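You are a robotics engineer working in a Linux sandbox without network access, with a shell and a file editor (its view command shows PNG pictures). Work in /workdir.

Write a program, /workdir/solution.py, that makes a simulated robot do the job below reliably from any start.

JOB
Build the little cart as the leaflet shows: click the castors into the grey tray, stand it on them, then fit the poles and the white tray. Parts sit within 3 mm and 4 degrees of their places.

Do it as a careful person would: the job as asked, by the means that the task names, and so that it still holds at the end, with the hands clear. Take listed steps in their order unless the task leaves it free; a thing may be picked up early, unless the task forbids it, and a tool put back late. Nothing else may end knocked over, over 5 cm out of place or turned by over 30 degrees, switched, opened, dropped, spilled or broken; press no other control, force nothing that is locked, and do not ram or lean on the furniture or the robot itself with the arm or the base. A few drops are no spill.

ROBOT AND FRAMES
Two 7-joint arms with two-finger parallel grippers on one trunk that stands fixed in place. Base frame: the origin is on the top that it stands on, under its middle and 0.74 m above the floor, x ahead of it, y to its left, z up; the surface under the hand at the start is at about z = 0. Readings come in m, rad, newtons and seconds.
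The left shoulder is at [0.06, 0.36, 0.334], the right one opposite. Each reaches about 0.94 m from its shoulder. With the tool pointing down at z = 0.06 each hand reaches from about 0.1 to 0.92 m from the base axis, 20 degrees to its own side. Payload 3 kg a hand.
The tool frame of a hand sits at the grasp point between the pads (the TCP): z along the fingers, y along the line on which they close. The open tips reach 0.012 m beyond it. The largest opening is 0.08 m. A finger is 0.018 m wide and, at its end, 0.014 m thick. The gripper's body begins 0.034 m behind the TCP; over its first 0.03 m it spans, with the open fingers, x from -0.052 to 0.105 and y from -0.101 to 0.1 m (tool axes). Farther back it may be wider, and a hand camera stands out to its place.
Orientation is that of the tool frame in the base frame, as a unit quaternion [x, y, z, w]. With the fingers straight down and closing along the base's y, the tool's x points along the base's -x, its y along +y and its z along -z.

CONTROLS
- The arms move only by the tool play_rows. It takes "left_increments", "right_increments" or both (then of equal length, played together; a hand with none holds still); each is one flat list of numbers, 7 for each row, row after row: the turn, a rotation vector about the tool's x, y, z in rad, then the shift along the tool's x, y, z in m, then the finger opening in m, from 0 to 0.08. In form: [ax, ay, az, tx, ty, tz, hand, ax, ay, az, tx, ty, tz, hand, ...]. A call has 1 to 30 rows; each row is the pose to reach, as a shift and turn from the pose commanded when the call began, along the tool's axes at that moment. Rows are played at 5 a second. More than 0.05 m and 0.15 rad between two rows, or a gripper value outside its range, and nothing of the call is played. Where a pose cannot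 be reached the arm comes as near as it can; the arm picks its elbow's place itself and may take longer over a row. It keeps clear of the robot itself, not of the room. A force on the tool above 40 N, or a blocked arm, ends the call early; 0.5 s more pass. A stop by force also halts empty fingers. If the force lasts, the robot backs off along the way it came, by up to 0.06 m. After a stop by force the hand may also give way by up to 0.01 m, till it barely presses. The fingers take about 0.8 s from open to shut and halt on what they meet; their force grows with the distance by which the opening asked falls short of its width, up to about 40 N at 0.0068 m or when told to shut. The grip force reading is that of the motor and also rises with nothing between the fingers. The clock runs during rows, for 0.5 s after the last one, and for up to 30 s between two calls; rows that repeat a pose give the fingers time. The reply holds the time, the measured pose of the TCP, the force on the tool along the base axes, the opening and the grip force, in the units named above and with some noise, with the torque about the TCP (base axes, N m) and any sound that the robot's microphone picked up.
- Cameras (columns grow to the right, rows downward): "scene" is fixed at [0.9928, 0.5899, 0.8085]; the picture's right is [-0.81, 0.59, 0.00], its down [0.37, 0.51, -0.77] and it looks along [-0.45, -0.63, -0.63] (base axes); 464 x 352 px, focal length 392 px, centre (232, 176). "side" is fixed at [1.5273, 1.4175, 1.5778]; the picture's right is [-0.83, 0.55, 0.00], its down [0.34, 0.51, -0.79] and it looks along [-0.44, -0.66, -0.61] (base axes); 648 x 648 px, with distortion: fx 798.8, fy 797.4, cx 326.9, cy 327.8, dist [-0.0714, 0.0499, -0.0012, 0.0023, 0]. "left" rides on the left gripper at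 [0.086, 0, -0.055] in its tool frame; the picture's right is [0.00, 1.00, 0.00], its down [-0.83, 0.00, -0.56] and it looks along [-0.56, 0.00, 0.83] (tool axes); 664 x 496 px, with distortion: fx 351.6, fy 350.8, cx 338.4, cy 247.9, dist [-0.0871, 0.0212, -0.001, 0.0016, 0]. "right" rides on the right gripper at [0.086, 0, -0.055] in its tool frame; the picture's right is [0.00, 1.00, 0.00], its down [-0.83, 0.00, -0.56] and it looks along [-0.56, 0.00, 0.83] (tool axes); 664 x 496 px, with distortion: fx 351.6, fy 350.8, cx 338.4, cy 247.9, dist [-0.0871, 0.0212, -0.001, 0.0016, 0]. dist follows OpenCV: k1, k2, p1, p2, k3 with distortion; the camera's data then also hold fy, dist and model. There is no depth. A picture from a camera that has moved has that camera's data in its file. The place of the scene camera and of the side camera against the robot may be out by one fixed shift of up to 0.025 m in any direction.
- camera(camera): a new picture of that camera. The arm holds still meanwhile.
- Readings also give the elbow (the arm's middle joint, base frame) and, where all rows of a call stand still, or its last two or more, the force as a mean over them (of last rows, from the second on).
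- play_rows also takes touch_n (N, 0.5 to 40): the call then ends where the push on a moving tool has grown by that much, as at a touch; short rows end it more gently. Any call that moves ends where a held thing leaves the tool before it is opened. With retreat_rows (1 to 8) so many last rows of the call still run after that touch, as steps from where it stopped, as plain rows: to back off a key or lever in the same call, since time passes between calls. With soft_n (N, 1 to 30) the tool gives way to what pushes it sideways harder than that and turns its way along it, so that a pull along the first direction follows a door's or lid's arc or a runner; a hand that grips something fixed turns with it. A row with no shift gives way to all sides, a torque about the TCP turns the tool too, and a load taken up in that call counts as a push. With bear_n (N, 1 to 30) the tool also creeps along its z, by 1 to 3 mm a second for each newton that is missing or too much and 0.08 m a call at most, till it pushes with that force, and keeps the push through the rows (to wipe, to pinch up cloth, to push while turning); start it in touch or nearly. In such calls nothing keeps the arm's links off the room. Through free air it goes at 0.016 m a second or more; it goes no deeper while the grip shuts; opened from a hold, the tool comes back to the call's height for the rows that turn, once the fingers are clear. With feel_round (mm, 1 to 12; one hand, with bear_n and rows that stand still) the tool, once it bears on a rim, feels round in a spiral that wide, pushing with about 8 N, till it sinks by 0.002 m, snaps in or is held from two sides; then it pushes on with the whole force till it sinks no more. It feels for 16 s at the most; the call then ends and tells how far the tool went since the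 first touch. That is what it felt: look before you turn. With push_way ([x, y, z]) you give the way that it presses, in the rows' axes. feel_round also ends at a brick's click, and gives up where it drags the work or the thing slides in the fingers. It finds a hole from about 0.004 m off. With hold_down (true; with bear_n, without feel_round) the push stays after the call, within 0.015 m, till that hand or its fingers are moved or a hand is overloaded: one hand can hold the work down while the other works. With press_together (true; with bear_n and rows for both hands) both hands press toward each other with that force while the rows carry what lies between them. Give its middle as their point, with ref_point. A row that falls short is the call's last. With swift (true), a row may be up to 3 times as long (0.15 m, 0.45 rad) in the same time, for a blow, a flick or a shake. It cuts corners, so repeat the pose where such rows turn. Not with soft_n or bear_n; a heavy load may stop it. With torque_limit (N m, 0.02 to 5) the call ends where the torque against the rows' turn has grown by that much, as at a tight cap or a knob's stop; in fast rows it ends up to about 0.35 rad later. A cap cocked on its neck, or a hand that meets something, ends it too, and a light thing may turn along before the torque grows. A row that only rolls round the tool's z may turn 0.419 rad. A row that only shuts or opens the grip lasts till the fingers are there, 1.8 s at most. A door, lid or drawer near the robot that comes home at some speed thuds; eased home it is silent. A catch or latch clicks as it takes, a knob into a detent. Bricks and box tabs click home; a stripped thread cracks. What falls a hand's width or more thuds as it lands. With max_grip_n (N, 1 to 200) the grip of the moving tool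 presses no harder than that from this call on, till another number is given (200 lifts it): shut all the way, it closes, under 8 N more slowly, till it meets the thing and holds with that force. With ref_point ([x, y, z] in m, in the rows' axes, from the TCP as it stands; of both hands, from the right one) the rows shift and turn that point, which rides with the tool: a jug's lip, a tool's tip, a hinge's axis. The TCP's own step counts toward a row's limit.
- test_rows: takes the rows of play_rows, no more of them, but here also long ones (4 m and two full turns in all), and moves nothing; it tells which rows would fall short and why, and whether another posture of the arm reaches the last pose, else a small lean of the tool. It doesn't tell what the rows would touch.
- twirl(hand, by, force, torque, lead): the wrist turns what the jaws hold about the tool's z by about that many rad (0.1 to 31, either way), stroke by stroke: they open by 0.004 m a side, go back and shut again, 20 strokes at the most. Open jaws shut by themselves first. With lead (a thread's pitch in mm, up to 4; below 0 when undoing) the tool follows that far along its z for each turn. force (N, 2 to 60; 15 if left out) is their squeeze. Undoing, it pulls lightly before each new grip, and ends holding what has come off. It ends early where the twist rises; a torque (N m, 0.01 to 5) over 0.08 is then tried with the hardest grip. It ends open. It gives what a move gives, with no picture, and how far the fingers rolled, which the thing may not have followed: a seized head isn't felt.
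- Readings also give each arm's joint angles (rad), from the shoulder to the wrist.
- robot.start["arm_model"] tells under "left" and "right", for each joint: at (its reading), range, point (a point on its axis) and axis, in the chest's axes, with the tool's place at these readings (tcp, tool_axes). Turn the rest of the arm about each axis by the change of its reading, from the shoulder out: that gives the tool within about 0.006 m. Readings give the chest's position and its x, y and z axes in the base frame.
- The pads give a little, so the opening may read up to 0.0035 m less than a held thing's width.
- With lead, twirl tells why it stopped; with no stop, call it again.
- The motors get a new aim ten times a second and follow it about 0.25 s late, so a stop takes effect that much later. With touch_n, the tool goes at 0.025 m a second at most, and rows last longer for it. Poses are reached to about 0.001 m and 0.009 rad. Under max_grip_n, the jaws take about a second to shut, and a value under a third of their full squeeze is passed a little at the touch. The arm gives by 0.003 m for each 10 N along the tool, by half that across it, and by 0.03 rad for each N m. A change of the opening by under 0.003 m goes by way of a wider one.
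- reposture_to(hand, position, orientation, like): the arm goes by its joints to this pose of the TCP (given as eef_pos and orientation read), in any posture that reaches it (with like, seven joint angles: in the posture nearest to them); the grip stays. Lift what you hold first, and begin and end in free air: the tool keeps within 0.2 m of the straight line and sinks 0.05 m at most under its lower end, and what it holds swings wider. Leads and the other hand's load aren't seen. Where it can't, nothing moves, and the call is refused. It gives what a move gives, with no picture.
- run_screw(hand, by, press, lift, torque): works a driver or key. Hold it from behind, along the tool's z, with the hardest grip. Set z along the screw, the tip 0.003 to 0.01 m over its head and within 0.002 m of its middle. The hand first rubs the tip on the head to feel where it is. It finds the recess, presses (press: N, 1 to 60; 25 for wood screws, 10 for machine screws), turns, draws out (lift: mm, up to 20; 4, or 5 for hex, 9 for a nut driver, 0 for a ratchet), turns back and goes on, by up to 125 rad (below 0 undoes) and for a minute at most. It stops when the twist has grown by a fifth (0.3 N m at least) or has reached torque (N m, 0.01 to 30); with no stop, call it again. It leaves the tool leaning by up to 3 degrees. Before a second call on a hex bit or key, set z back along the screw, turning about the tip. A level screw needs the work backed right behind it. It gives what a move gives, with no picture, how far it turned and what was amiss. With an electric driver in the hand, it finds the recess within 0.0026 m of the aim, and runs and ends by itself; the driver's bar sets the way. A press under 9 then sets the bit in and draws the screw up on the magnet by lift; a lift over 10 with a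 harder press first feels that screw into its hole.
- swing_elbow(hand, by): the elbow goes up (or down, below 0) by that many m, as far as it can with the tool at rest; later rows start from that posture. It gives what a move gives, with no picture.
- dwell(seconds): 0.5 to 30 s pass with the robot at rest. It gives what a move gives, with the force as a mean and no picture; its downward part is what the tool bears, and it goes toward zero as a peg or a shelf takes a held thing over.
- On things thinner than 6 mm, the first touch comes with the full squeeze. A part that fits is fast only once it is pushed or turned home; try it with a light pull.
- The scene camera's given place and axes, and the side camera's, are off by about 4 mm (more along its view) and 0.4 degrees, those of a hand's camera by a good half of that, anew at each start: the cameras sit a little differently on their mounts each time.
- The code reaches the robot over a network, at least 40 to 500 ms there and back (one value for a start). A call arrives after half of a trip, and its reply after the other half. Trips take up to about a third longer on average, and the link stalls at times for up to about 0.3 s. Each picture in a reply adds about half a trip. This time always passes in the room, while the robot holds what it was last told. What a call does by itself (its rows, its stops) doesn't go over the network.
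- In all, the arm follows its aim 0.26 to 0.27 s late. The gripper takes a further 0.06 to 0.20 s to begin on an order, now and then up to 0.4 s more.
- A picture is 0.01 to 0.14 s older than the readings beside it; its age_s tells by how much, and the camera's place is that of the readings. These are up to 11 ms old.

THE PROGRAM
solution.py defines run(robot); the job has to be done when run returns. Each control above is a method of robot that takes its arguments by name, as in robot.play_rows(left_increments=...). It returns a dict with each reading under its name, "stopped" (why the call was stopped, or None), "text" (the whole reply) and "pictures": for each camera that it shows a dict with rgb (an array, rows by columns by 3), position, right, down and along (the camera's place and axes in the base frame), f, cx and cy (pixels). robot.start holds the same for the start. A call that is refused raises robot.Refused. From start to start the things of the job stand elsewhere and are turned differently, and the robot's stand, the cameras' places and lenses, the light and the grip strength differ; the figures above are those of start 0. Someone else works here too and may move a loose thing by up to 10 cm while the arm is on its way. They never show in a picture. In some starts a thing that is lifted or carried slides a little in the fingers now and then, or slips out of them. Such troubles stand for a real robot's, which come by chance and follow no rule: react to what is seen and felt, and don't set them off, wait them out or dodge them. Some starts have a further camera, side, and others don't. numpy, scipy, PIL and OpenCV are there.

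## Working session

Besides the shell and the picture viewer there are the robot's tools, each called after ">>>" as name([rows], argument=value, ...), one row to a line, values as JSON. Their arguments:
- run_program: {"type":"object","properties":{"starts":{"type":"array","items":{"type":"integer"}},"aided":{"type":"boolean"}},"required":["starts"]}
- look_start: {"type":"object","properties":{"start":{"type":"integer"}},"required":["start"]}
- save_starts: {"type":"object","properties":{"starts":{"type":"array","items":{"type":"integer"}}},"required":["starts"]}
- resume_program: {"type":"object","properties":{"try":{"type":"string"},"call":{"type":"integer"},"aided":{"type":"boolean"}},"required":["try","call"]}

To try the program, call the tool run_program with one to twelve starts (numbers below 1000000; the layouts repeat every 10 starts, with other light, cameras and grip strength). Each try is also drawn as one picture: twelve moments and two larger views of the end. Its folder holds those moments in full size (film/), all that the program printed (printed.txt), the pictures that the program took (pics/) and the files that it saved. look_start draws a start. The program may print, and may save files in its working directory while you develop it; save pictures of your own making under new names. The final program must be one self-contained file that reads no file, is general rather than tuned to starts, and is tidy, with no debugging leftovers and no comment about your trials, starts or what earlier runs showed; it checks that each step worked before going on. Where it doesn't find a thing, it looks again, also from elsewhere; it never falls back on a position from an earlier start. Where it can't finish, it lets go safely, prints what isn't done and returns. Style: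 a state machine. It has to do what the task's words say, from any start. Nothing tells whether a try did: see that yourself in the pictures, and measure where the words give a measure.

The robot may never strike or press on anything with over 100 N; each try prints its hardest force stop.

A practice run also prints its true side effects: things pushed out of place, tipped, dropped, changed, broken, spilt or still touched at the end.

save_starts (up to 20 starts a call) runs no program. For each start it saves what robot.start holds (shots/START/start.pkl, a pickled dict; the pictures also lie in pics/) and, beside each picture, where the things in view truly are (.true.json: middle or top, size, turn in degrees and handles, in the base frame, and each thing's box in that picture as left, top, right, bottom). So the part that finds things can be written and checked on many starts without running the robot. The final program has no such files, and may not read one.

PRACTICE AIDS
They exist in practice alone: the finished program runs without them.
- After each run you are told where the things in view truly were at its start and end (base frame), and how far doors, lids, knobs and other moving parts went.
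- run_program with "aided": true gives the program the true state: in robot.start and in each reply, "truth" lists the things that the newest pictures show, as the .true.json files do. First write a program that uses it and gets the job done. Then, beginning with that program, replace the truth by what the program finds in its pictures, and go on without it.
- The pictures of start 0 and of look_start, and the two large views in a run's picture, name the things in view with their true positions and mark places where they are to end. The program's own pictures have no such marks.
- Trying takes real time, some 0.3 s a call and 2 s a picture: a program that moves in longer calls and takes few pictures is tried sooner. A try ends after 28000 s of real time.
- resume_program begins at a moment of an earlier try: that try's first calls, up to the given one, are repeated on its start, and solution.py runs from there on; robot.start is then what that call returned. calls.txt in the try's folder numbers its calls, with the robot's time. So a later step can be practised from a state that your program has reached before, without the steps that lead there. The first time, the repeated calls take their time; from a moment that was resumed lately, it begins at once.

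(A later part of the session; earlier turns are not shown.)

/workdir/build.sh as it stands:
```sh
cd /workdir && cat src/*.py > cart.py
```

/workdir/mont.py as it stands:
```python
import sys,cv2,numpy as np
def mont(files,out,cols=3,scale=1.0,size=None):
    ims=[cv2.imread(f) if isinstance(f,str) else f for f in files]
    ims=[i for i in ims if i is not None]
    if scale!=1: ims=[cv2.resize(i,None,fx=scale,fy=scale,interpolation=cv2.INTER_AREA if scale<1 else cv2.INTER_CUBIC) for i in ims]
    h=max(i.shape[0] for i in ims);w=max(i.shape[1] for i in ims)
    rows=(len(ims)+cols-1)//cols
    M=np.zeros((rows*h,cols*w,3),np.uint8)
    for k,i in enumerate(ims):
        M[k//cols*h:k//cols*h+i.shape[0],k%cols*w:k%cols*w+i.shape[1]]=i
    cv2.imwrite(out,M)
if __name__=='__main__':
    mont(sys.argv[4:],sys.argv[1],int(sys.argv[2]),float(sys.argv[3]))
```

```bash
cd /workdir && cat src/f_scene.py; cat tr.sh
```

```text
# ------------------------------------------------------------------------------- scene

SURE = 0.5
HALF_TURN = pose(rotation=turn(Z, 180))
BELLY_UP = pose(rotation=turn(X, 180))
CART_HEIGHT = 0.089
TOP_ABOVE_CART = POLE_LENGTH - SOCKET_DEPTH - WHITE_SOCKET_DEPTH + WHITE_HEIGHT
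TRAY_HALF = (0.140, 0.095)
TABLE = box((-1000, 2000), (-2000, 2000), (-1000, 0))
PEDESTALS = [rod((50, y, 0), (50, y, 200), 105) for y in (-360, 360)]
STRAY = Model([rod((0, 0, -21), (0, 0, 32), 36)], [ring((0, 0, 0), Z, 20)])
ANY_POLE = Model([rod((0, 0, -90), (0, 0, 90), 24)], [ring((0, 0, 0), Z, 8)])


class Thing:
    """A thing of the job.  It may ride on a carrier: another thing, or an arm."""

    def __init__(self, kind, model, frame=np.eye(4), carrier=None):
        self.kind, self.model = kind, model
        self.put(frame, carrier)

    def put(self, frame, carrier):
        self.carrier = carrier
        self.local = inverse(self.base) @ frame

    @property
    def base(self):
        if self.carrier is None:
            return np.eye(4)
        return self.carrier.tool if isinstance(self.carrier, Arm) else self.carrier.frame

    @property
    def frame(self):
        return self.base @ self.local

    @property
    def centre(self):
        return self.frame[:3, 3]

    @property
    def solids(self):
        return self.model.at(self.frame)

    @property
    def holder(self):
        """The arm that bears it, or None."""
        return self.carrier.holder if isinstance(self.carrier, Thing) else self.carrier


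def anything_below(height):
    return box((0, 800), (-800, 600), (-1000, height / MM))


def wall_at(y):
    return box((-1000, 2000), (-2000, y / MM - 5), (0, 2000))


def leaflet_wedge(foot, width):
    """The leaflet as a slab that leans back from the middle of its front edge."""
    return Solid(foot @ pose(rotation=turn(Y, -24)) @ pose([-0.1, 0, 0.15]), [0.1, width / 2 + 0.01, 0.15])


def leaflet_from(patch):
    """The leaflet's wedge from the longest straight stretch in the front of its patch."""
    front = np.array([(patch[patch[:, 1] == y, 0].max(), y, 0) for y in np.unique(patch[:, 1])])
    stretches = [(yaw, local[np.abs(local[:, 0] - x) < 0.003]) for yaw in range(-30, 31)
                 for local in [front @ turn(Z, yaw)] for x in local[::3, 0]]
    yaw, edge = max(stretches, key=lambda stretch: len(stretch[1]))
    sideways = (patch @ turn(Z, yaw))[:, 1]
    middle = [edge[:, 0].mean() + 0.004, (sideways.min() + sideways.max()) / 2, 0]
    return leaflet_wedge(pose(rotation=turn(Z, yaw)) @ pose(middle), max(np.ptp(sideways), 0.42))


class Scene:
    """What is known of the table and of the things on it."""

    def __init__(self):
        self.grey = Thing("grey tray", GREY_BELLY_UP, pose(rotation=turn(Z, 90)) @ BELLY_UP)
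        self.white = Thing("white tray", WHITE_UPRIGHT)
        self.board = Thing("board", BOARD)
        self.things, self.unknown = [], [anything_below(0.2)]
        self.table = np.zeros(CELLS.shape[:2], np.uint8)
        self.wall = wall_at(-0.68)
        self.leaflet = leaflet_wedge(pose([0.33, -0.03, 0]), 0.6)
        self.leaflet_seen = False

    def on(self, carrier, kind=None):
        return [thing for thing in self.things if thing.carrier is carrier and kind in (None, thing.kind)]

    def count(self, kind):
        return sum(thing.kind == kind for thing in self.things)

    def whole(self, thing):
        """The solids of a thing and of all that rides on it."""
        return thing.solids + [solid for rider in self.on(thing) for solid in self.whole(rider)]

    def riding(self, thing):
        """The solids that are carried along with a thing in a hand."""
        return [solid for rider in self.on(thing) if rider.holder for solid in rider.solids]

    def screens(self, *left_out):
        return [solid for thing in self.things if not thing.holder and thing not in left_out for solid in thing.solids]

    def obstacles(self, *left_out):
        return [TABLE, self.wall, self.leaflet] + PEDESTALS + self.unknown + self.screens(*left_out)

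    @property
    def upright(self):
        return self.grey.model is GREY_UPRIGHT

    def confirm(self, thing, pictures, sigmas=FLAT, spreads=(0.004, 0.012), pivot=None):
        """Fit a thing near its known pose and keep the result, if the pictures bear it out."""
        screens = self.screens(thing) + self.riding(thing)
        best, share = thing.frame, 0.0
        for spread in spreads:
            frame, share_now = fit(thing.model, thing.frame, pictures, sigmas, spread, screens, pivot)
            if share_now > share:
                best, share = frame, share_now
            if share > 0.7:
                break
        if share > SURE:
            thing.put(best, thing.carrier)
        return share > SURE

    def confirm_standing(self, part, pictures):
        """The same for a part that stands in a hole, where it may lean.  One good picture will do."""
        foot = part.frame @ pose(-0.075 * (part.kind == "pole") * np.sign(part.frame[2, 2]) * Z)
        choices = [pictures] + [[picture] for picture in pictures] * (len(pictures) > 1)
        return any(self.confirm(part, chosen, IN_A_HOLE, (0.003, 0.008), foot) for chosen in choices)

    def in_view(self, thing, pictures):
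        points = apply(thing.frame, thing.model.edges[:, :3])
        return np.mean(np.any([picture.shows(points) for picture in pictures], axis=0)) > 0.6

    def stays(self, thing, pictures):
        """Whether nothing speaks against a tray or the board being where it was."""
        return thing in self.things and bool(
            thing.holder or not self.in_view(thing, pictures) or self.confirm(thing, pictures))

    def update(self, pictures):
        """Take stock from pictures of the table.  What is in a hand, in the cart or out of view is kept."""
        self.things = [thing for thing in self.things if thing in (self.board, self.grey, self.white)
                       or thing.holder or thing.carrier is self.grey or not self.in_view(thing, pictures)]
        self.table |= table_top(pictures)
        self.wall = wall_at(CELLS[self.table > 0][:, 1].min())
        self.find_board(pictures)
        self.find_trays(pictures)
        self.find_the_rest(pictures)
        self.unknown = []

    def enter(self, thing, frame, pictures):
        """Enter a tray or the board at this pose, if the pictures bear it out."""
        if thing is not self.board and frame[:3, 0] @ thing.frame[:3, 0] < 0:
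            frame = frame @ HALF_TURN
        self.things = [other for other in self.things if other is not thing]
        thing.put(frame, None)
        if not self.confirm(thing, pictures):
            raise Trouble(f"the {thing.kind} is not found")
        self.things.append(thing)

    def find_board(self, pictures):
        """Find the board, and the parts that stand in its holes."""
        board = self.board
        if not self.stays(board, pictures):
            self.enter(board, search(BOARD, pictures, woodlike, 0.009, (0.155, 0.095), (pose(), HALF_TURN))[0], pictures)
        parts = [Thing("pole", POLE, board.frame @ seat, board) for seat in self.free_seats(board, BOARD_POLE_SEATS)]
        parts += [Thing("castor", CASTOR, board.frame @ seat, board) for seat in self.free_seats(board, BOARD_CASTOR_SEATS)]
        parts = [part for part in parts if self.in_view(part, pictures)
                 and covered(pictures, np.array([[*part.centre[:2], z] for z in np.linspace(0.048, 0.064, 5)]))]
        self.things += parts
        for part in parts:
            if not self.confirm_standing(part, pictures):
                self.things.remove(part)
                if part.kind == "pole":
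                    self.things.append(Thing("unknown", ANY_POLE, part.frame, board))

    def find_trays(self, pictures):
        def best(*choices):
            found = [(search(model, pictures, plasticlike, stance[2, 3] + rim, TRAY_HALF, [stance]), model)
                     for model, stance, rim in choices]
            (frame, _), model = max(found, key=lambda result: result[0][1])
            return frame, model

        grey, white = self.grey, self.white
        if not self.stays(white, pictures):
            heights = [WHITE_HEIGHT] + [CART_HEIGHT + TOP_ABOVE_CART] * (len(self.on(grey, "pole")) == 4)
            self.enter(white, best(*[(WHITE_UPRIGHT, pose(height * Z), 0) for height in heights])[0], pictures)
            if white.centre[2] > CART_HEIGHT:
                grey.put(shifted(white.frame, -TOP_ABOVE_CART * Z), None)
                white.put(white.frame, grey)
        if white.carrier is not grey and not self.stays(grey, pictures):
            stances = [(GREY_BELLY_UP, BELLY_UP, -GREY_BELLY)]
            if len(self.on(grey, "castor")) == 4:
                stances.append((GREY_UPRIGHT, pose(CART_HEIGHT * Z), GREY_RIM))
            frame, grey.model = best(*stances)
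            self.enter(grey, frame, pictures)

    def find_the_rest(self, pictures):
        """Enter the leaflet, and whatever lies loose on the table, the board or a tray."""
        def loose(*more_screens):
            return unexplained(pictures, self.table, heights(self.board.solids),
                               self.screens(self.board) + holes + PEDESTALS + list(more_screens))

        def is_leaflet(patch):
            return len(patch) * CELL ** 2 > 0.006 and patch[:, 0].mean() < 0.4

        holes = [solid.moved(self.board.frame) for solid in BOARD_HOLE_MOUTHS]
        if not self.leaflet_seen or any(map(is_leaflet, loose(self.leaflet))):
            for patch in filter(is_leaflet, loose()):
                self.leaflet, self.leaflet_seen = leaflet_from(patch), True
        found = loose(self.leaflet)
        for tray in (self.grey, self.white):
            if not tray.holder and self.count("castor") < 4:
                found += dark_patches(pictures, tray.solids[0], self.screens(self.grey, self.white, self.board))
        for patch in sorted(found, key=len, reverse=True):
            if all(np.linalg.norm(patch.mean(0) - other.centre) > 0.04 for other in self.on(None, "stray")):
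                self.things.append(Thing("stray", STRAY, pose(patch.mean(0))))

    def guess_pole(self, pictures):
        """The likeliest pose of a loose pole, or None if nothing in the pictures looks like one."""
        trays, poles = (self.grey, self.white), [thing for thing in self.things if thing.kind == "pole"]
        rims = [solid for tray in trays for solid in tray.solids if solid.bounds[1, 2] > tray.solids[0].bounds[1, 2]]
        screens = rims + [pole.solids[0] for pole in poles] + [self.leaflet] + PEDESTALS
        solids = [solid for thing in (*trays, *poles, self.board) for solid in thing.solids] + [TABLE]
        frame, likeness = locate_pole(pictures, self.table, screens, [tray.solids[0] for tray in trays], solids)
        print("pole guess", frame[:3, 3], frame[:3, 2], likeness)
        return frame if likeness > 0.15 * len(pictures) else None

    def enter_pole(self, guess, pictures):
        """Enter a loose pole, if the pictures show one about there.  It takes the place of what was not known."""
        vague = [thing for thing in self.things if thing.kind in ("stray", "unknown")]
        frame, share = max((fit(POLE, guess @ pose(slide * Z), pictures, FREE, 0.004, self.screens(*vague))
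                            for slide in np.arange(-0.03, 0.031, 0.01)), key=lambda found: found[1])
        print("pole fit", frame[:3, 3], frame[:3, 2], share)
        if share > SURE:
            pole = Thing("pole", POLE, frame)
            skin = skin_of(pole.solids, 0.01)
            self.things = [pole] + [t for t in self.things if t not in vague or clearance(t.solids, skin) > 0.01]
        return share > SURE

    def free_seats(self, carrier, frames):
        taken = [thing.local[:3, 3] for thing in self.on(carrier)]
        return [frame for frame in frames if all(np.linalg.norm(frame[:3, 3] - other) > 0.03 for other in taken)]

    def clear_spots(self, radius, near, left_out, step):
        """Places on the table with this much room round them, the nearest to a point first."""
        inland = cv2.distanceTransform(np.pad(self.table, 1), cv2.DIST_L2, 3)[1:-1, 1:-1] * CELL
        spots = CELLS[::step, ::step][inland[::step, ::step] > max(radius, 0.06)]
        points = np.column_stack([spots, np.full(len(spots), 0.005)])
        room = np.min([solid.distance(points) for solid in self.obstacles(*left_out) if solid is not TABLE], axis=0)
        return sorted(spots[room > radius], key=lambda spot: np.linalg.norm(spot - near[:2]))


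# tr.sh run pattern before after count
grep -v "^  \[[0-9]*\] [a-z_]* [lr] [0-9.]* \({'hand.*\|  \[.*\) \['stops so far[^']*'\]$" /workdir/runs/$1/trace.txt | grep -B${3:-12} -A${4:-6} -m${5:-1} -- "$2" | cut -c1-${6:-210}
```

>>> run_program(starts=[5,3,6,7])

```text
start 5: the program ran to its end; ended at 1044 s after 251 calls; force stops 0; side effects: none; picture: runs/028_start5/film.png
truly, at the start (base frame, m): grey cart tray middle [0.459, -0.08, 0.021], turned 90.0 degrees; cart pole middle [0.465, -0.443, 0.099], turned 0.0 degrees; cart pole middle [0.465, -0.363, 0.099], turned 0.0 degrees; cart pole middle [0.395, -0.443, 0.099], turned 0.0 degrees; cart pole middle [0.395, -0.363, 0.099], turned 0.0 degrees; white cart tray middle [0.569, 0.298, 0.021], turned -114.0 degrees; castor middle [0.615, -0.443, 0.043], turned 90.0 degrees; castor middle [0.694, -0.425, 0.021], turned 179.0 degrees; castor middle [0.445, -0.504, 0.022], turned -2.0 degrees; castor middle [0.535, -0.363, 0.043], turned 90.0 degrees; cart parts board middle [0.51, -0.403, 0.02], turned 90.0 degrees; cart leaflet middle [0.185, -0.087, 0.133], turned 89.0 degrees
truly, at the end (base frame, m): grey cart tray middle [0.461, -0.079, 0.021], turned 91.0 degrees; cart pole middle [0.465, -0.443, 0.099], turned 0.0 degrees; cart pole middle [0.465, -0.363, 0.099], turned 0.0 degrees; cart pole middle [0.395, -0.443, 0.099], turned 0.0 degrees; cart pole middle [0.395, -0.363, 0.099], turned 0.0 degrees; white cart tray middle [0.569, 0.298, 0.021], turned -114.0 degrees; castor middle [0.372, 0.043, 0.06], turned 91.0 degrees; castor middle [0.694, -0.425, 0.021], turned 179.0 degrees; castor middle [0.528, 0.045, 0.06], turned 90.0 degrees; castor middle [0.374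, -0.202, 0.06], turned 90.0 degrees; cart parts board middle [0.51, -0.403, 0.02], turned 90.0 degrees
fetch_castor: there is no way to take a castor; fetch_castor: there is no way to take a castor; fetch_castor: there is no way to take a castor; fetch_castor: there is no way to take a castor; fetch_castor: there is no way to take a castor; fetch_castor: there is no way to take a castor; fetch_castor: there is no way to take a castor; fetch_castor: no further castor is found; Not done: clicking in the castors, standing the grey tray on its castors, fitting the pole | t 1043.3 calls 251

start 3: the program ran to its end; ended at 1083 s after 260 calls; force stops 0; side effects: none; picture: runs/028_start3/film.png
truly, at the start (base frame, m): grey cart tray middle [0.489, -0.087, 0.021], turned 90.0 degrees; cart pole middle [0.465, -0.443, 0.099], turned 0.0 degrees; cart pole middle [0.465, -0.363, 0.099], turned 0.0 degrees; cart pole middle [0.395, -0.443, 0.099], turned 0.0 degrees; cart pole middle [0.395, -0.363, 0.099], turned 0.0 degrees; white cart tray middle [0.531, 0.264, 0.021], turned 124.0 degrees; castor middle [0.615, -0.443, 0.043], turned 90.0 degrees; castor middle [0.328, -0.358, 0.016], turned -99.0 degrees; castor middle [0.535, -0.443, 0.043], turned 90.0 degrees; castor middle [0.547, -0.617, 0.021], turned -146.0 degrees; cart parts board middle [0.51, -0.403, 0.02], turned 90.0 degrees; cart leaflet middle [0.161, -0.069, 0.133], turned 89.0 degrees
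truly, at the end (base frame, m): grey cart tray middle [0.489, -0.086, 0.021], turned 91.0 degrees; cart pole middle [0.465, -0.443, 0.099], turned 0.0 degrees; cart pole middle [0.465, -0.363, 0.099], turned 0.0 degrees; cart pole middle [0.395, -0.443, 0.099], turned 0.0 degrees; cart pole middle [0.395, -0.363, 0.099], turned 0.0 degrees; white cart tray middle [0.531, 0.264, 0.021], turned 124.0 degrees; castor middle [0.4, 0.036, 0.06], turned 91.0 degrees; castor middle [0.556, 0.038, 0.06], turned 90.0 degrees; castor middle [0.403, -0.21, 0.06], turned 90.0 degrees; castor middle [0.547, -0.617, 0.021], turned -146.0 degrees; cart parts board middle [0.51, -0.403, 0.02], turned 90.0 degrees
fetch_castor: there is no way to take a castor; fetch_castor: there is no way to take a castor; fetch_castor: there is no way to take a castor; fetch_castor: there is no way to take a castor; fetch_castor: there is no way to take a castor; fetch_castor: there is no way to take a castor; fetch_castor: there is no way to take a castor; fetch_castor: there is no way to take a castor; Not done: clicking in the castors, standing the grey tray on its castors, fitting the pole | t 1082.6 calls 260

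start 6: the program ran to its end; ended at 1163 s after 276 calls; force stops 0; side effects: none; picture: runs/028_start6/film.png
truly, at the start (base frame, m): grey cart tray middle [0.5, -0.093, 0.021], turned 90.0 degrees; cart pole middle [0.465, -0.443, 0.099], turned 0.0 degrees; cart pole middle [0.465, -0.363, 0.099], turned 0.0 degrees; cart pole middle [0.395, -0.443, 0.099], turned 0.0 degrees; cart pole middle [0.395, -0.363, 0.099], turned 0.0 degrees; white cart tray middle [0.446, 0.237, 0.021], turned 9.0 degrees; castor middle [0.615, -0.443, 0.043], turned 90.0 degrees; castor middle [0.615, -0.363, 0.043], turned 90.0 degrees; castor middle [0.365, -0.616, 0.021], turned 133.0 degrees; castor middle [0.535, -0.363, 0.043], turned 90.0 degrees; cart parts board middle [0.51, -0.403, 0.02], turned 90.0 degrees; cart leaflet middle [0.17, -0.046, 0.133], turned 90.0 degrees
truly, at the end (base frame, m): grey cart tray middle [0.501, -0.094, 0.021], turned 90.0 degrees; cart pole middle [0.465, -0.443, 0.099], turned 0.0 degrees; cart pole middle [0.465, -0.363, 0.099], turned 0.0 degrees; cart pole middle [0.395, -0.443, 0.099], turned 0.0 degrees; cart pole middle [0.395, -0.363, 0.099], turned 0.0 degrees; white cart tray middle [0.446, 0.237, 0.021], turned 9.0 degrees; castor middle [0.412, -0.216, 0.06], turned 90.0 degrees; castor middle [0.414, 0.03, 0.06], turned 89.0 degrees; castor middle [0.365, -0.616, 0.021], turned 133.0 degrees; castor middle [0.57, 0.028, 0.06], turned 90.0 degrees; cart parts board middle [0.51, -0.403, 0.02], turned 90.0 degrees
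survey: the grey tray is not found; survey: the grey tray is not found; fetch_castor: there is no way to take a castor; fetch_castor: there is no way to take a castor; fetch_castor: there is no way to take a castor; fetch_castor: there is no way to take a castor; fetch_castor: there is no way to take a castor; fetch_castor: there is no way to take a castor; Not done: clicking in the castors, standing the grey tray on its castors, fitting the pole | t 1162.9 calls 276

start 7: the program ran to its end; ended at 714 s after 298 calls; force stops 0; side effects: none; picture: runs/028_start7/film.png
truly, at the start (base frame, m): grey cart tray middle [0.471, -0.125, 0.021], turned 88.0 degrees; cart pole middle [0.465, -0.493, 0.099], turned 0.0 degrees; cart pole middle [0.465, -0.413, 0.099], turned 0.0 degrees; cart pole middle [0.395, -0.493, 0.099], turned 0.0 degrees; cart pole middle [0.395, -0.413, 0.099], turned 0.0 degrees; white cart tray middle [0.464, 0.212, 0.021], turned -176.0 degrees; castor middle [0.615, -0.493, 0.043], turned 90.0 degrees; castor middle [0.571, -0.332, 0.021], turned 82.0 degrees; castor middle [0.535, -0.493, 0.043], turned 90.0 degrees; castor middle [0.449, -0.553, 0.022], turned -5.0 degrees; cart parts board middle [0.51, -0.453, 0.02], turned 90.0 degrees
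truly, at the end (base frame, m): grey cart tray middle [0.48, -0.07, 0.068], turned -90.0 degrees; cart pole middle [0.403, 0.053, 0.155], turned 0.0 degrees; cart pole middle [0.402, -0.193, 0.155], turned 0.0 degrees; cart pole middle [0.558, 0.052, 0.155], turned 0.0 degrees; cart pole middle [0.558, -0.194, 0.155], turned 0.0 degrees; white cart tray middle [0.48, -0.07, 0.245], turned 90.0 degrees; castor middle [0.393, 0.053, 0.029], turned -90.0 degrees; castor middle [0.548, -0.194, 0.029], turned -90.0 degrees; castor middle [0.392, -0.193, 0.029], turned -90.0 degrees; castor middle [0.549, 0.052, 0.029], turned -90.0 degrees; cart parts board middle [0.51, -0.453, 0.02], turned 90.0 degrees
The cart is built. | t 713.6 calls 298
```

```bash
cd /workdir && cat t7.py off.py; for r in 028_start5 028_start3 028_start6; do echo "#### $r"; grep -n "^==\|^plan\|^stray\|^[a-z_]*: \|things\|leant" runs/$r/trace.txt | cut -c1-220 | head -48; done
```

```text
from off import *
import sys, devrun
sys.modules['cart']=cart
def state(path):
    name,job=pickle.load(open('runs/'+path,'rb')); devrun.relink(cart,job); sc=job.scene; job.__dict__.setdefault("failed_picks",[])
    for t in sc.things+[sc.grey,sc.white,sc.board]:
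        if not hasattr(t.model,'name'):
          for n in devrun.MODELS:
            m=getattr(cart,n,None)
            if m and m.edges.shape==t.model.edges.shape and np.allclose(m.edges,t.model.edges): t.model=m
    return job
def show(job,arm,part):
    t=time.time(); pl=job.planner(arm,part); t1=time.time(); plan=pl.choose(part.frame)
    print(arm.side,part.kind,part.centre,part.frame[:3,2],'time',round(t1-t,1),round(time.time()-t1,1),[len(x) for x in pl.tiers],len(pl.grasps))
    if plan:
        a,b=part.frame@plan.grasp.frame,seat_frame(plan.seat)@plan.grasp.frame
        print('   tilts',round(tilt(a)),round(tilt(b)),'yaws',round(yaw_of(a)),round(yaw_of(b)),plan.grasp[1:4],'seat',getattr(plan.seat.carrier,'kind',None),seat_frame(plan.seat)[:3,3],seat_frame(plan.seat)[:3,2])
    return plan
def pictures(run,call):
    """the job at a state, and all the pictures of the run with its lenses"""
    job=state(f'{run}/state{call}.pkl')
    pics,_=load(run,{'left':job.left.lens,'right':job.right.lens})
    return job,pics
def at(run,k,cal=None):
    """job at the last state before picture k, and that picture"""
    import re
    tr=open(f'runs/{run}/trace.txt').read()
    call=[int(a) for a,b in re.findall(r'== \w+ call (\d+) pic (\d+)',tr) if int(b)<=k][-1]
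    job=state(f'{run}/state{call}.pkl'); L=cal or {'left':job.left.lens,'right':job.right.lens}
    pics,_=load(run,L); p=pics[k]; arm=getattr(job,p.hand); p.load=[s.moved(p.tool) for s in arm.load]
    return job,p
import pickle,time,os
os.system('sh /workdir/build.sh')
from cart import *
import cart, dev
from mont import mont
def load(path,lenses=None):
    if os.path.exists(f'/workdir/runs/{path}/log.pks'):
        log=[]; f=open(f'/workdir/runs/{path}/log.pks','rb')
        try:
            while True: log.append(pickle.load(f))
        except (EOFError,pickle.UnpicklingError): pass
    else: log=pickle.load(open(f'/workdir/runs/{path}/log.pkl','rb'))
    lenses=lenses or {'left':Lens(),'right':Lens()}
    out=[]
    for l in log:
        h=l['cam']
        if h not in lenses: continue
        T=dev.pose_of(l['rd'],h); T[:3,3]=np.array(l['pic']['position'])-T[:3,:3]@CAMERA_AT
        p=Picture(l['pic'],lenses[h],T,[q.moved(T) for q in finger_solids(l['rd'][h+'_grip_width'])]); p.tag=l['tag']; p.call=l.get('call'); p.hand=h; p.truth=l['truth']; p.rd=l['rd']; p.data=l['pic']; out.append(p)
    return out,lenses
def truths(pics,name):
    out=[]
    for p in pics:
        for t in p.truth or []:
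            if name in t['name'] and t['centre'] not in [a['centre'] for a in out]: out.append(t)
    return out
def draw(p,items,scale=2,crop=None,gain=1.0,screens=()):
    """items: (model, frame)"""
    im=np.clip(255*(p.rgb[...,::-1]*gain/255)**0.8,0,255).astype(np.uint8)
    im=cv2.resize(im,None,fx=scale,fy=scale,interpolation=cv2.INTER_CUBIC); allp=[]
    for m,T in items:
        tc=inverse(p.frame)@T; s=Sighting(p,m,tc,0.0,screens); px=s.project(tc); ok=s.agreeing()>0.5
        for q,o in zip(px,ok):
            cv2.circle(im,tuple(int(round(v)) for v in (q+0.5)*scale-0.5),1,(0,255,0) if o else (0,0,255),-1)
        allp.append(px)
    if crop is not None:
        if np.isscalar(crop):
            a=np.vstack(allp); c=(a.min(0)+a.max(0))/2 if len(a) else p.size/2; crop=(c[0],c[1],crop)
        im=cv2.getRectSubPix(im,(int(2*crop[2]*scale),int(2*crop[2]*scale)),(float(int(crop[0]*scale)),float(int(crop[1]*scale))))
    return im
def desc(T): return f"{np.round(T[:3,3]*1000,2)} yaw {heading(T[:3,0]):.2f} z {np.round(T[:3,2],3)}"

def bgr(p,g=0.75): return np.clip(255*(p.rgb[...,::-1]/255)**g,0,255).astype(np.uint8)
np.set_printoptions(precision=4,suppress=True,linewidth=200)
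#### 028_start5
1:== survey call 0 pic 0 t 0 real 0 cpu 1
5:    things boa@-[ 511. -402.    1.] pol@bo pol@bo pol@bo pol@bo cas@bo cas@bo whi@-[573. 298.  41.] gre@-[460. -79.   2.] str@-[ 446. -501.   24.] str@-[ 692. -420.   20.]
6:== calibrate_cameras call 9 pic 4 t 20 real 54 cpu 17
12:    things boa@-[ 509. -402.    0.] whi@-[568. 298.  40.] gre@-[458. -79.   0.] pol@bo pol@bo pol@bo pol@bo cas@bo cas@bo str@-[ 443. -502.   23.] str@-[ 689. -419.   20.]
13:== fetch_castor call 31 pic 14 t 96 real 124 cpu 27
14:plan right castor [ 0.6146 -0.4424  0.0514] tilts 1 0 0.0 [0.3698 0.0438 0.0687]
17:== place call 40 pic 16 t 133 real 159 cpu 28
23:== fetch_castor call 47 pic 17 t 150 real 190 cpu 29
24:plan right castor [ 0.5341 -0.3628  0.0517] tilts 9 10 0.3 [ 0.3715 -0.2028  0.0692]
27:== place call 56 pic 19 t 177 real 222 cpu 31
33:== fetch_castor call 63 pic 20 t 194 real 249 cpu 31
34:stray [ 0.689  -0.4187  0.0205] [ 0.6929 -0.4161  0.0198] [-0.0046 -0.9944  0.1055] 0.8198481795872722
35:stray [ 0.443  -0.5025  0.0235] [ 0.4451 -0.5001  0.0321] [-0.047  -0.4716 -0.8806] 0.7665630878488928
36:plan right castor [ 0.4451 -0.5001  0.0321] tilts 22 50 0.3 [0.5252 0.0442 0.0696]
39:== place call 80 pic 26 t 250 real 313 cpu 44
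46:== fetch_castor call 88 pic 27 t 273 real 345 cpu 46
47:fetch_castor: there is no way to take a castor
48:== recover call 90 pic 27 t 302 real 404 cpu 83
49:== survey call 90 pic 27 t 302 real 404 cpu 83
53:    things boa@-[ 510. -402.    0.] whi@-[568. 298.  40.] gre@-[460. -78.   1.] cas@gr cas@gr cas@gr pol@bo pol@bo pol@bo pol@bo str@-[ 688. -416.   21.]
54:== fetch_castor call 99 pic 31 t 341 real 443 cpu 87
55:stray [ 0.6885 -0.4162  0.0205] [ 0.6937 -0.4164  0.0198] [-0.0319 -0.9936  0.1079] 0.7378911437287735
56:fetch_castor: there is no way to take a castor
57:== recover call 113 pic 33 t 391 real 526 cpu 127
58:== survey call 113 pic 33 t 391 real 526 cpu 127
62:    things boa@-[ 510. -402.   -0.] whi@-[568. 298.  40.] gre@-[460. -78.   0.] cas@gr cas@gr cas@gr pol@bo pol@bo pol@bo pol@bo str@-[ 686. -420.   21.]
63:== fetch_castor call 122 pic 37 t 429 real 562 cpu 130
64:stray [ 0.6862 -0.42    0.0208] [ 0.6937 -0.4163  0.0198] [-0.0326 -0.9941  0.1036] 0.754864556853276
65:fetch_castor: there is no way to take a castor
66:== recover call 136 pic 39 t 481 real 657 cpu 177
67:== survey call 136 pic 39 t 481 real 657 cpu 177
71:    things boa@-[ 510. -403.    0.] whi@-[568. 298.  41.] gre@-[459. -78.   1.] cas@gr cas@gr cas@gr pol@bo pol@bo pol@bo pol@bo str@-[ 691. -416.   20.]
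72:== fetch_castor call 141 pic 41 t 516 real 690 cpu 180
73:stray [ 0.6908 -0.4155  0.0205] [ 0.6939 -0.4162  0.0197] [-0.0348 -0.9938  0.1057] 0.798058043870615
74:fetch_castor: there is no way to take a castor
75:== recover call 155 pic 43 t 573 real 800 cpu 242
76:== survey call 155 pic 43 t 573 real 800 cpu 242
80:    things boa@-[ 510. -403.    0.] whi@-[568. 298.  40.] gre@-[460. -78.   0.] cas@gr cas@gr cas@gr pol@bo pol@bo pol@bo pol@bo str@-[ 688. -417.   20.] str@-[530.  18.  49.]
81:== fetch_castor call 164 pic 47 t 620 real 848 cpu 247
82:stray [ 0.6876 -0.4171  0.0205] [ 0.6938 -0.416   0.0193] [-0.0291 -0.9953  0.0924] 0.7527581450048942
83:fetch_castor: there is no way to take a castor
84:== recover call 170 pic 49 t 672 real 949 cpu 303
85:== survey call 170 pic 49 t 672 real 949 cpu 303
89:    things boa@-[ 509. -402.   -0.] whi@-[568. 298.  40.] gre@-[460. -78.   1.] cas@gr cas@gr cas@gr pol@bo pol@bo pol@bo pol@bo str@-[ 689. -414.   21.]
90:== fetch_castor call 179 pic 53 t 721 real 993 cpu 307
91:stray [ 0.6888 -0.4144  0.0205] [ 0.6939 -0.4162  0.0193] [-0.0318 -0.9942  0.103 ] 0.7404807409962827
92:fetch_castor: there is no way to take a castor
93:== recover call 193 pic 55 t 774 real 1082 cpu 354
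#### 028_start3
1:== survey call 0 pic 0 t 0 real 0 cpu 1
5:    things boa@-[ 512. -404.    1.] pol@bo pol@bo pol@bo pol@bo cas@bo cas@bo whi@-[531. 266.  42.] gre@-[489. -87.  -1.] str@-[ 331. -360.   21.] str@-[ 545. -613.   20.]
6:== calibrate_cameras call 9 pic 4 t 15 real 52 cpu 18
12:    things boa@-[ 510. -403.    0.] whi@-[530. 264.  41.] gre@-[489. -86.  -0.] pol@bo pol@bo pol@bo pol@bo cas@bo cas@bo str@-[ 330. -358.   21.] str@-[ 542. -609.   20.]
13:== fetch_castor call 31 pic 14 t 79 real 117 cpu 26
14:plan right castor [ 0.615  -0.4425  0.0515] tilts 0 0 0.3 [0.4004 0.0367 0.0682]
17:== place call 40 pic 16 t 110 real 142 cpu 28
23:== fetch_castor call 47 pic 17 t 123 real 162 cpu 28
24:plan right castor [ 0.5348 -0.4426  0.0514] tilts 10 10 0.3 [ 0.4022 -0.2099  0.0692]
27:== place call 56 pic 19 t 144 real 186 cpu 30
33:== fetch_castor call 63 pic 20 t 157 real 211 cpu 31
34:stray [ 0.5423 -0.6095  0.0205] [ 0.5422 -0.6092  0.0203] [ 0.5568 -0.8269  0.079 ] 0.7606213563933284
35:stray [ 0.3298 -0.3585  0.0207] [ 0.3343 -0.359   0.0219] [-0.6989  0.0999 -0.7082] 0.8292985195367399
36:plan right castor [ 0.3343 -0.359   0.0219] tilts 21 21 5.0 [ 0.28   -0.55    0.0225]
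38:== place call 78 pic 25 t 227 real 316 cpu 80
39:== set_down call 79 pic 25 t 234 real 324 cpu 80
43:== survey call 85 pic 25 t 244 real 335 cpu 81
47:    things boa@-[ 510. -403.    0.] whi@-[531. 264.  40.] gre@-[489. -85.   0.] cas@gr cas@gr pol@bo pol@bo pol@bo pol@bo str@-[ 276. -548.   21.] str@-[ 542. -610.   20.]
48:== fetch_castor call 96 pic 29 t 268 real 366 cpu 86
49:stray [ 0.5421 -0.6095  0.0205] [ 0.5423 -0.6095  0.0195] [ 0.5558 -0.8266  0.0881] 0.7820760373563903
50:stray [ 0.2762 -0.5476  0.0205] [ 0.28   -0.5483  0.0219] [-0.5075  0.4979 -0.7032] 0.7871534809866917
51:plan right castor [ 0.28   -0.5483  0.0219] tilts 15 30 0.3 [0.5556 0.039  0.0687]
54:== place call 125 pic 35 t 325 real 433 cpu 96
60:== fetch_castor call 140 pic 36 t 348 real 471 cpu 97
61:fetch_castor: there is no way to take a castor
62:== recover call 142 pic 36 t 380 real 541 cpu 141
63:== survey call 142 pic 36 t 380 real 541 cpu 141
67:    things boa@-[ 510. -403.    0.] whi@-[531. 265.  40.] gre@-[489. -85.   0.] cas@gr cas@gr cas@gr pol@bo pol@bo pol@bo pol@bo str@-[ 542. -609.   20.]
68:== fetch_castor call 151 pic 40 t 415 real 578 cpu 144
69:stray [ 0.5421 -0.6095  0.0205] [ 0.5423 -0.6094  0.0197] [ 0.5559 -0.8265  0.0883] 0.8127481757642561
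70:fetch_castor: there is no way to take a castor
71:== recover call 157 pic 42 t 464 real 678 cpu 199
72:== survey call 157 pic 42 t 464 real 678 cpu 199
76:    things boa@-[ 510. -403.    0.] whi@-[530. 265.  40.] gre@-[489. -85.  -0.] cas@gr cas@gr cas@gr pol@bo pol@bo pol@bo pol@bo str@-[ 543. -610.   20.]
77:== fetch_castor call 166 pic 46 t 502 real 721 cpu 206
78:stray [ 0.5429 -0.6097  0.0205] [ 0.5422 -0.6093  0.0198] [ 0.5571 -0.8259  0.087 ] 0.8164539972313736
79:fetch_castor: there is no way to take a castor
80:== recover call 172 pic 48 t 555 real 834 cpu 273
81:== survey call 172 pic 48 t 555 real 834 cpu 273
85:    things boa@-[ 510. -403.    0.] whi@-[530. 265.  40.] gre@-[489. -85.   0.] cas@gr cas@gr cas@gr pol@bo pol@bo pol@bo pol@bo str@-[ 542. -612.   21.]
86:== fetch_castor call 177 pic 50 t 586 real 858 cpu 275
87:stray [ 0.5423 -0.6117  0.0205] [ 0.5421 -0.6094  0.0198] [ 0.5561 -0.8267  0.086 ] 0.7870594164126679
88:fetch_castor: there is no way to take a castor
89:== recover call 183 pic 52 t 632 real 954 cpu 330
90:== survey call 183 pic 52 t 632 real 954 cpu 330
94:    things boa@-[ 510. -403.    0.] whi@-[531. 264.  40.] gre@-[489. -85.   0.] cas@gr cas@gr cas@gr pol@bo pol@bo pol@bo pol@bo str@-[ 542. -610.   20.] str@-[558.  10.  49.]
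95:== fetch_castor call 192 pic 56 t 669 real 993 cpu 334
96:stray [0.558  0.01   0.0487] [0.5529 0.003  0.0186] [ 0.2949 -0.8981  0.3263] 0.170568146185194
#### 028_start6
1:== survey call 0 pic 0 t 0 real 0 cpu 1
5:survey: the grey tray is not found
6:== recover call 9 pic 4 t 19 real 54 cpu 18
7:== survey call 9 pic 4 t 19 real 54 cpu 18
11:survey: the grey tray is not found
12:== recover call 19 pic 8 t 58 real 93 cpu 29
13:== survey call 19 pic 8 t 58 real 93 cpu 29
17:    things boa@-[ 509. -405.    0.] whi@-[449. 240.  44.] pol@bo pol@bo pol@bo pol@bo cas@bo cas@bo cas@bo gre@-[498. -95.  -0.] str@-[ 371. -614.   20.]
18:== calibrate_cameras call 29 pic 12 t 91 real 129 cpu 38
24:    things boa@-[ 510. -403.   -0.] whi@-[446. 237.  41.] gre@-[500. -93.  -0.] pol@bo pol@bo pol@bo pol@bo cas@bo cas@bo cas@bo str@-[ 372. -613.   20.]
25:== fetch_castor call 51 pic 22 t 155 real 203 cpu 47
26:plan right castor [ 0.6152 -0.363   0.0514] tilts 0 0 0.0 [0.4118 0.0296 0.0683]
29:== place call 60 pic 24 t 190 real 240 cpu 49
35:== fetch_castor call 67 pic 25 t 207 real 264 cpu 50
36:plan right castor [ 0.6164 -0.443   0.0514] tilts 0 0 0.0 [ 0.4126 -0.2165  0.0693]
39:== place call 75 pic 27 t 226 real 287 cpu 52
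45:== fetch_castor call 82 pic 28 t 241 real 308 cpu 53
46:plan right castor [ 0.535  -0.3633  0.0512] tilts 10 10 0.3 [0.5672 0.0299 0.069 ]
49:== place call 91 pic 30 t 266 real 332 cpu 54
55:== fetch_castor call 98 pic 31 t 282 real 359 cpu 55
56:stray [ 0.3721 -0.6131  0.0205] [ 0.3711 -0.6102  0.0189] [-0.7246 -0.681   0.106 ] 0.7436847274894632
57:fetch_castor: there is no way to take a castor
58:== recover call 118 pic 33 t 358 real 468 cpu 103
59:== survey call 118 pic 33 t 358 real 468 cpu 103
63:    things boa@-[ 511. -403.    0.] whi@-[446. 236.  41.] gre@-[501. -94.   1.] cas@gr cas@gr cas@gr pol@bo pol@bo pol@bo pol@bo str@-[ 372. -611.   20.]
64:== fetch_castor call 127 pic 37 t 392 real 503 cpu 106
65:stray [ 0.372  -0.6111  0.0205] [ 0.3713 -0.6107  0.0196] [-0.7312 -0.6777  0.0778] 0.7778877786387729
66:fetch_castor: there is no way to take a castor
67:== recover call 136 pic 39 t 450 real 610 cpu 158
68:== survey call 136 pic 39 t 450 real 610 cpu 158
72:    things boa@-[ 510. -403.   -0.] whi@-[446. 237.  41.] gre@-[501. -94.   0.] cas@gr cas@gr cas@gr pol@bo pol@bo pol@bo pol@bo str@-[ 372. -613.   20.]
73:== fetch_castor call 145 pic 43 t 486 real 648 cpu 162
74:stray [ 0.372  -0.6129  0.0205] [ 0.3713 -0.6108  0.0191] [-0.7325 -0.6758  0.0817] 0.8079996499503105
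75:fetch_castor: there is no way to take a castor
76:== recover call 154 pic 45 t 544 real 770 cpu 235
77:== survey call 154 pic 45 t 544 real 770 cpu 235
81:    things boa@-[ 510. -404.    0.] whi@-[446. 237.  40.] gre@-[500. -95.   0.] cas@gr cas@gr cas@gr pol@bo pol@bo pol@bo pol@bo str@-[ 371. -614.   21.]
82:== fetch_castor call 159 pic 47 t 581 real 796 cpu 237
83:stray [ 0.3713 -0.6142  0.0205] [ 0.3714 -0.611   0.0189] [-0.7298 -0.6783  0.086 ] 0.7987558384430887
84:fetch_castor: there is no way to take a castor
85:== recover call 176 pic 49 t 653 real 919 cpu 297
86:== survey call 176 pic 49 t 653 real 919 cpu 297
90:    things boa@-[ 510. -403.   -0.] whi@-[446. 237.  41.] gre@-[501. -94.   0.] cas@gr cas@gr cas@gr pol@bo pol@bo pol@bo pol@bo str@-[ 372. -611.   20.]
91:== fetch_castor call 185 pic 53 t 692 real 958 cpu 302
92:stray [ 0.3718 -0.6108  0.0205] [ 0.3712 -0.6104  0.019 ] [-0.7272 -0.6784  0.1049] 0.7405954248198642
93:fetch_castor: there is no way to take a castor
94:== recover call 198 pic 55 t 758 real 1065 cpu 351
95:== survey call 198 pic 55 t 758 real 1065 cpu 351
```

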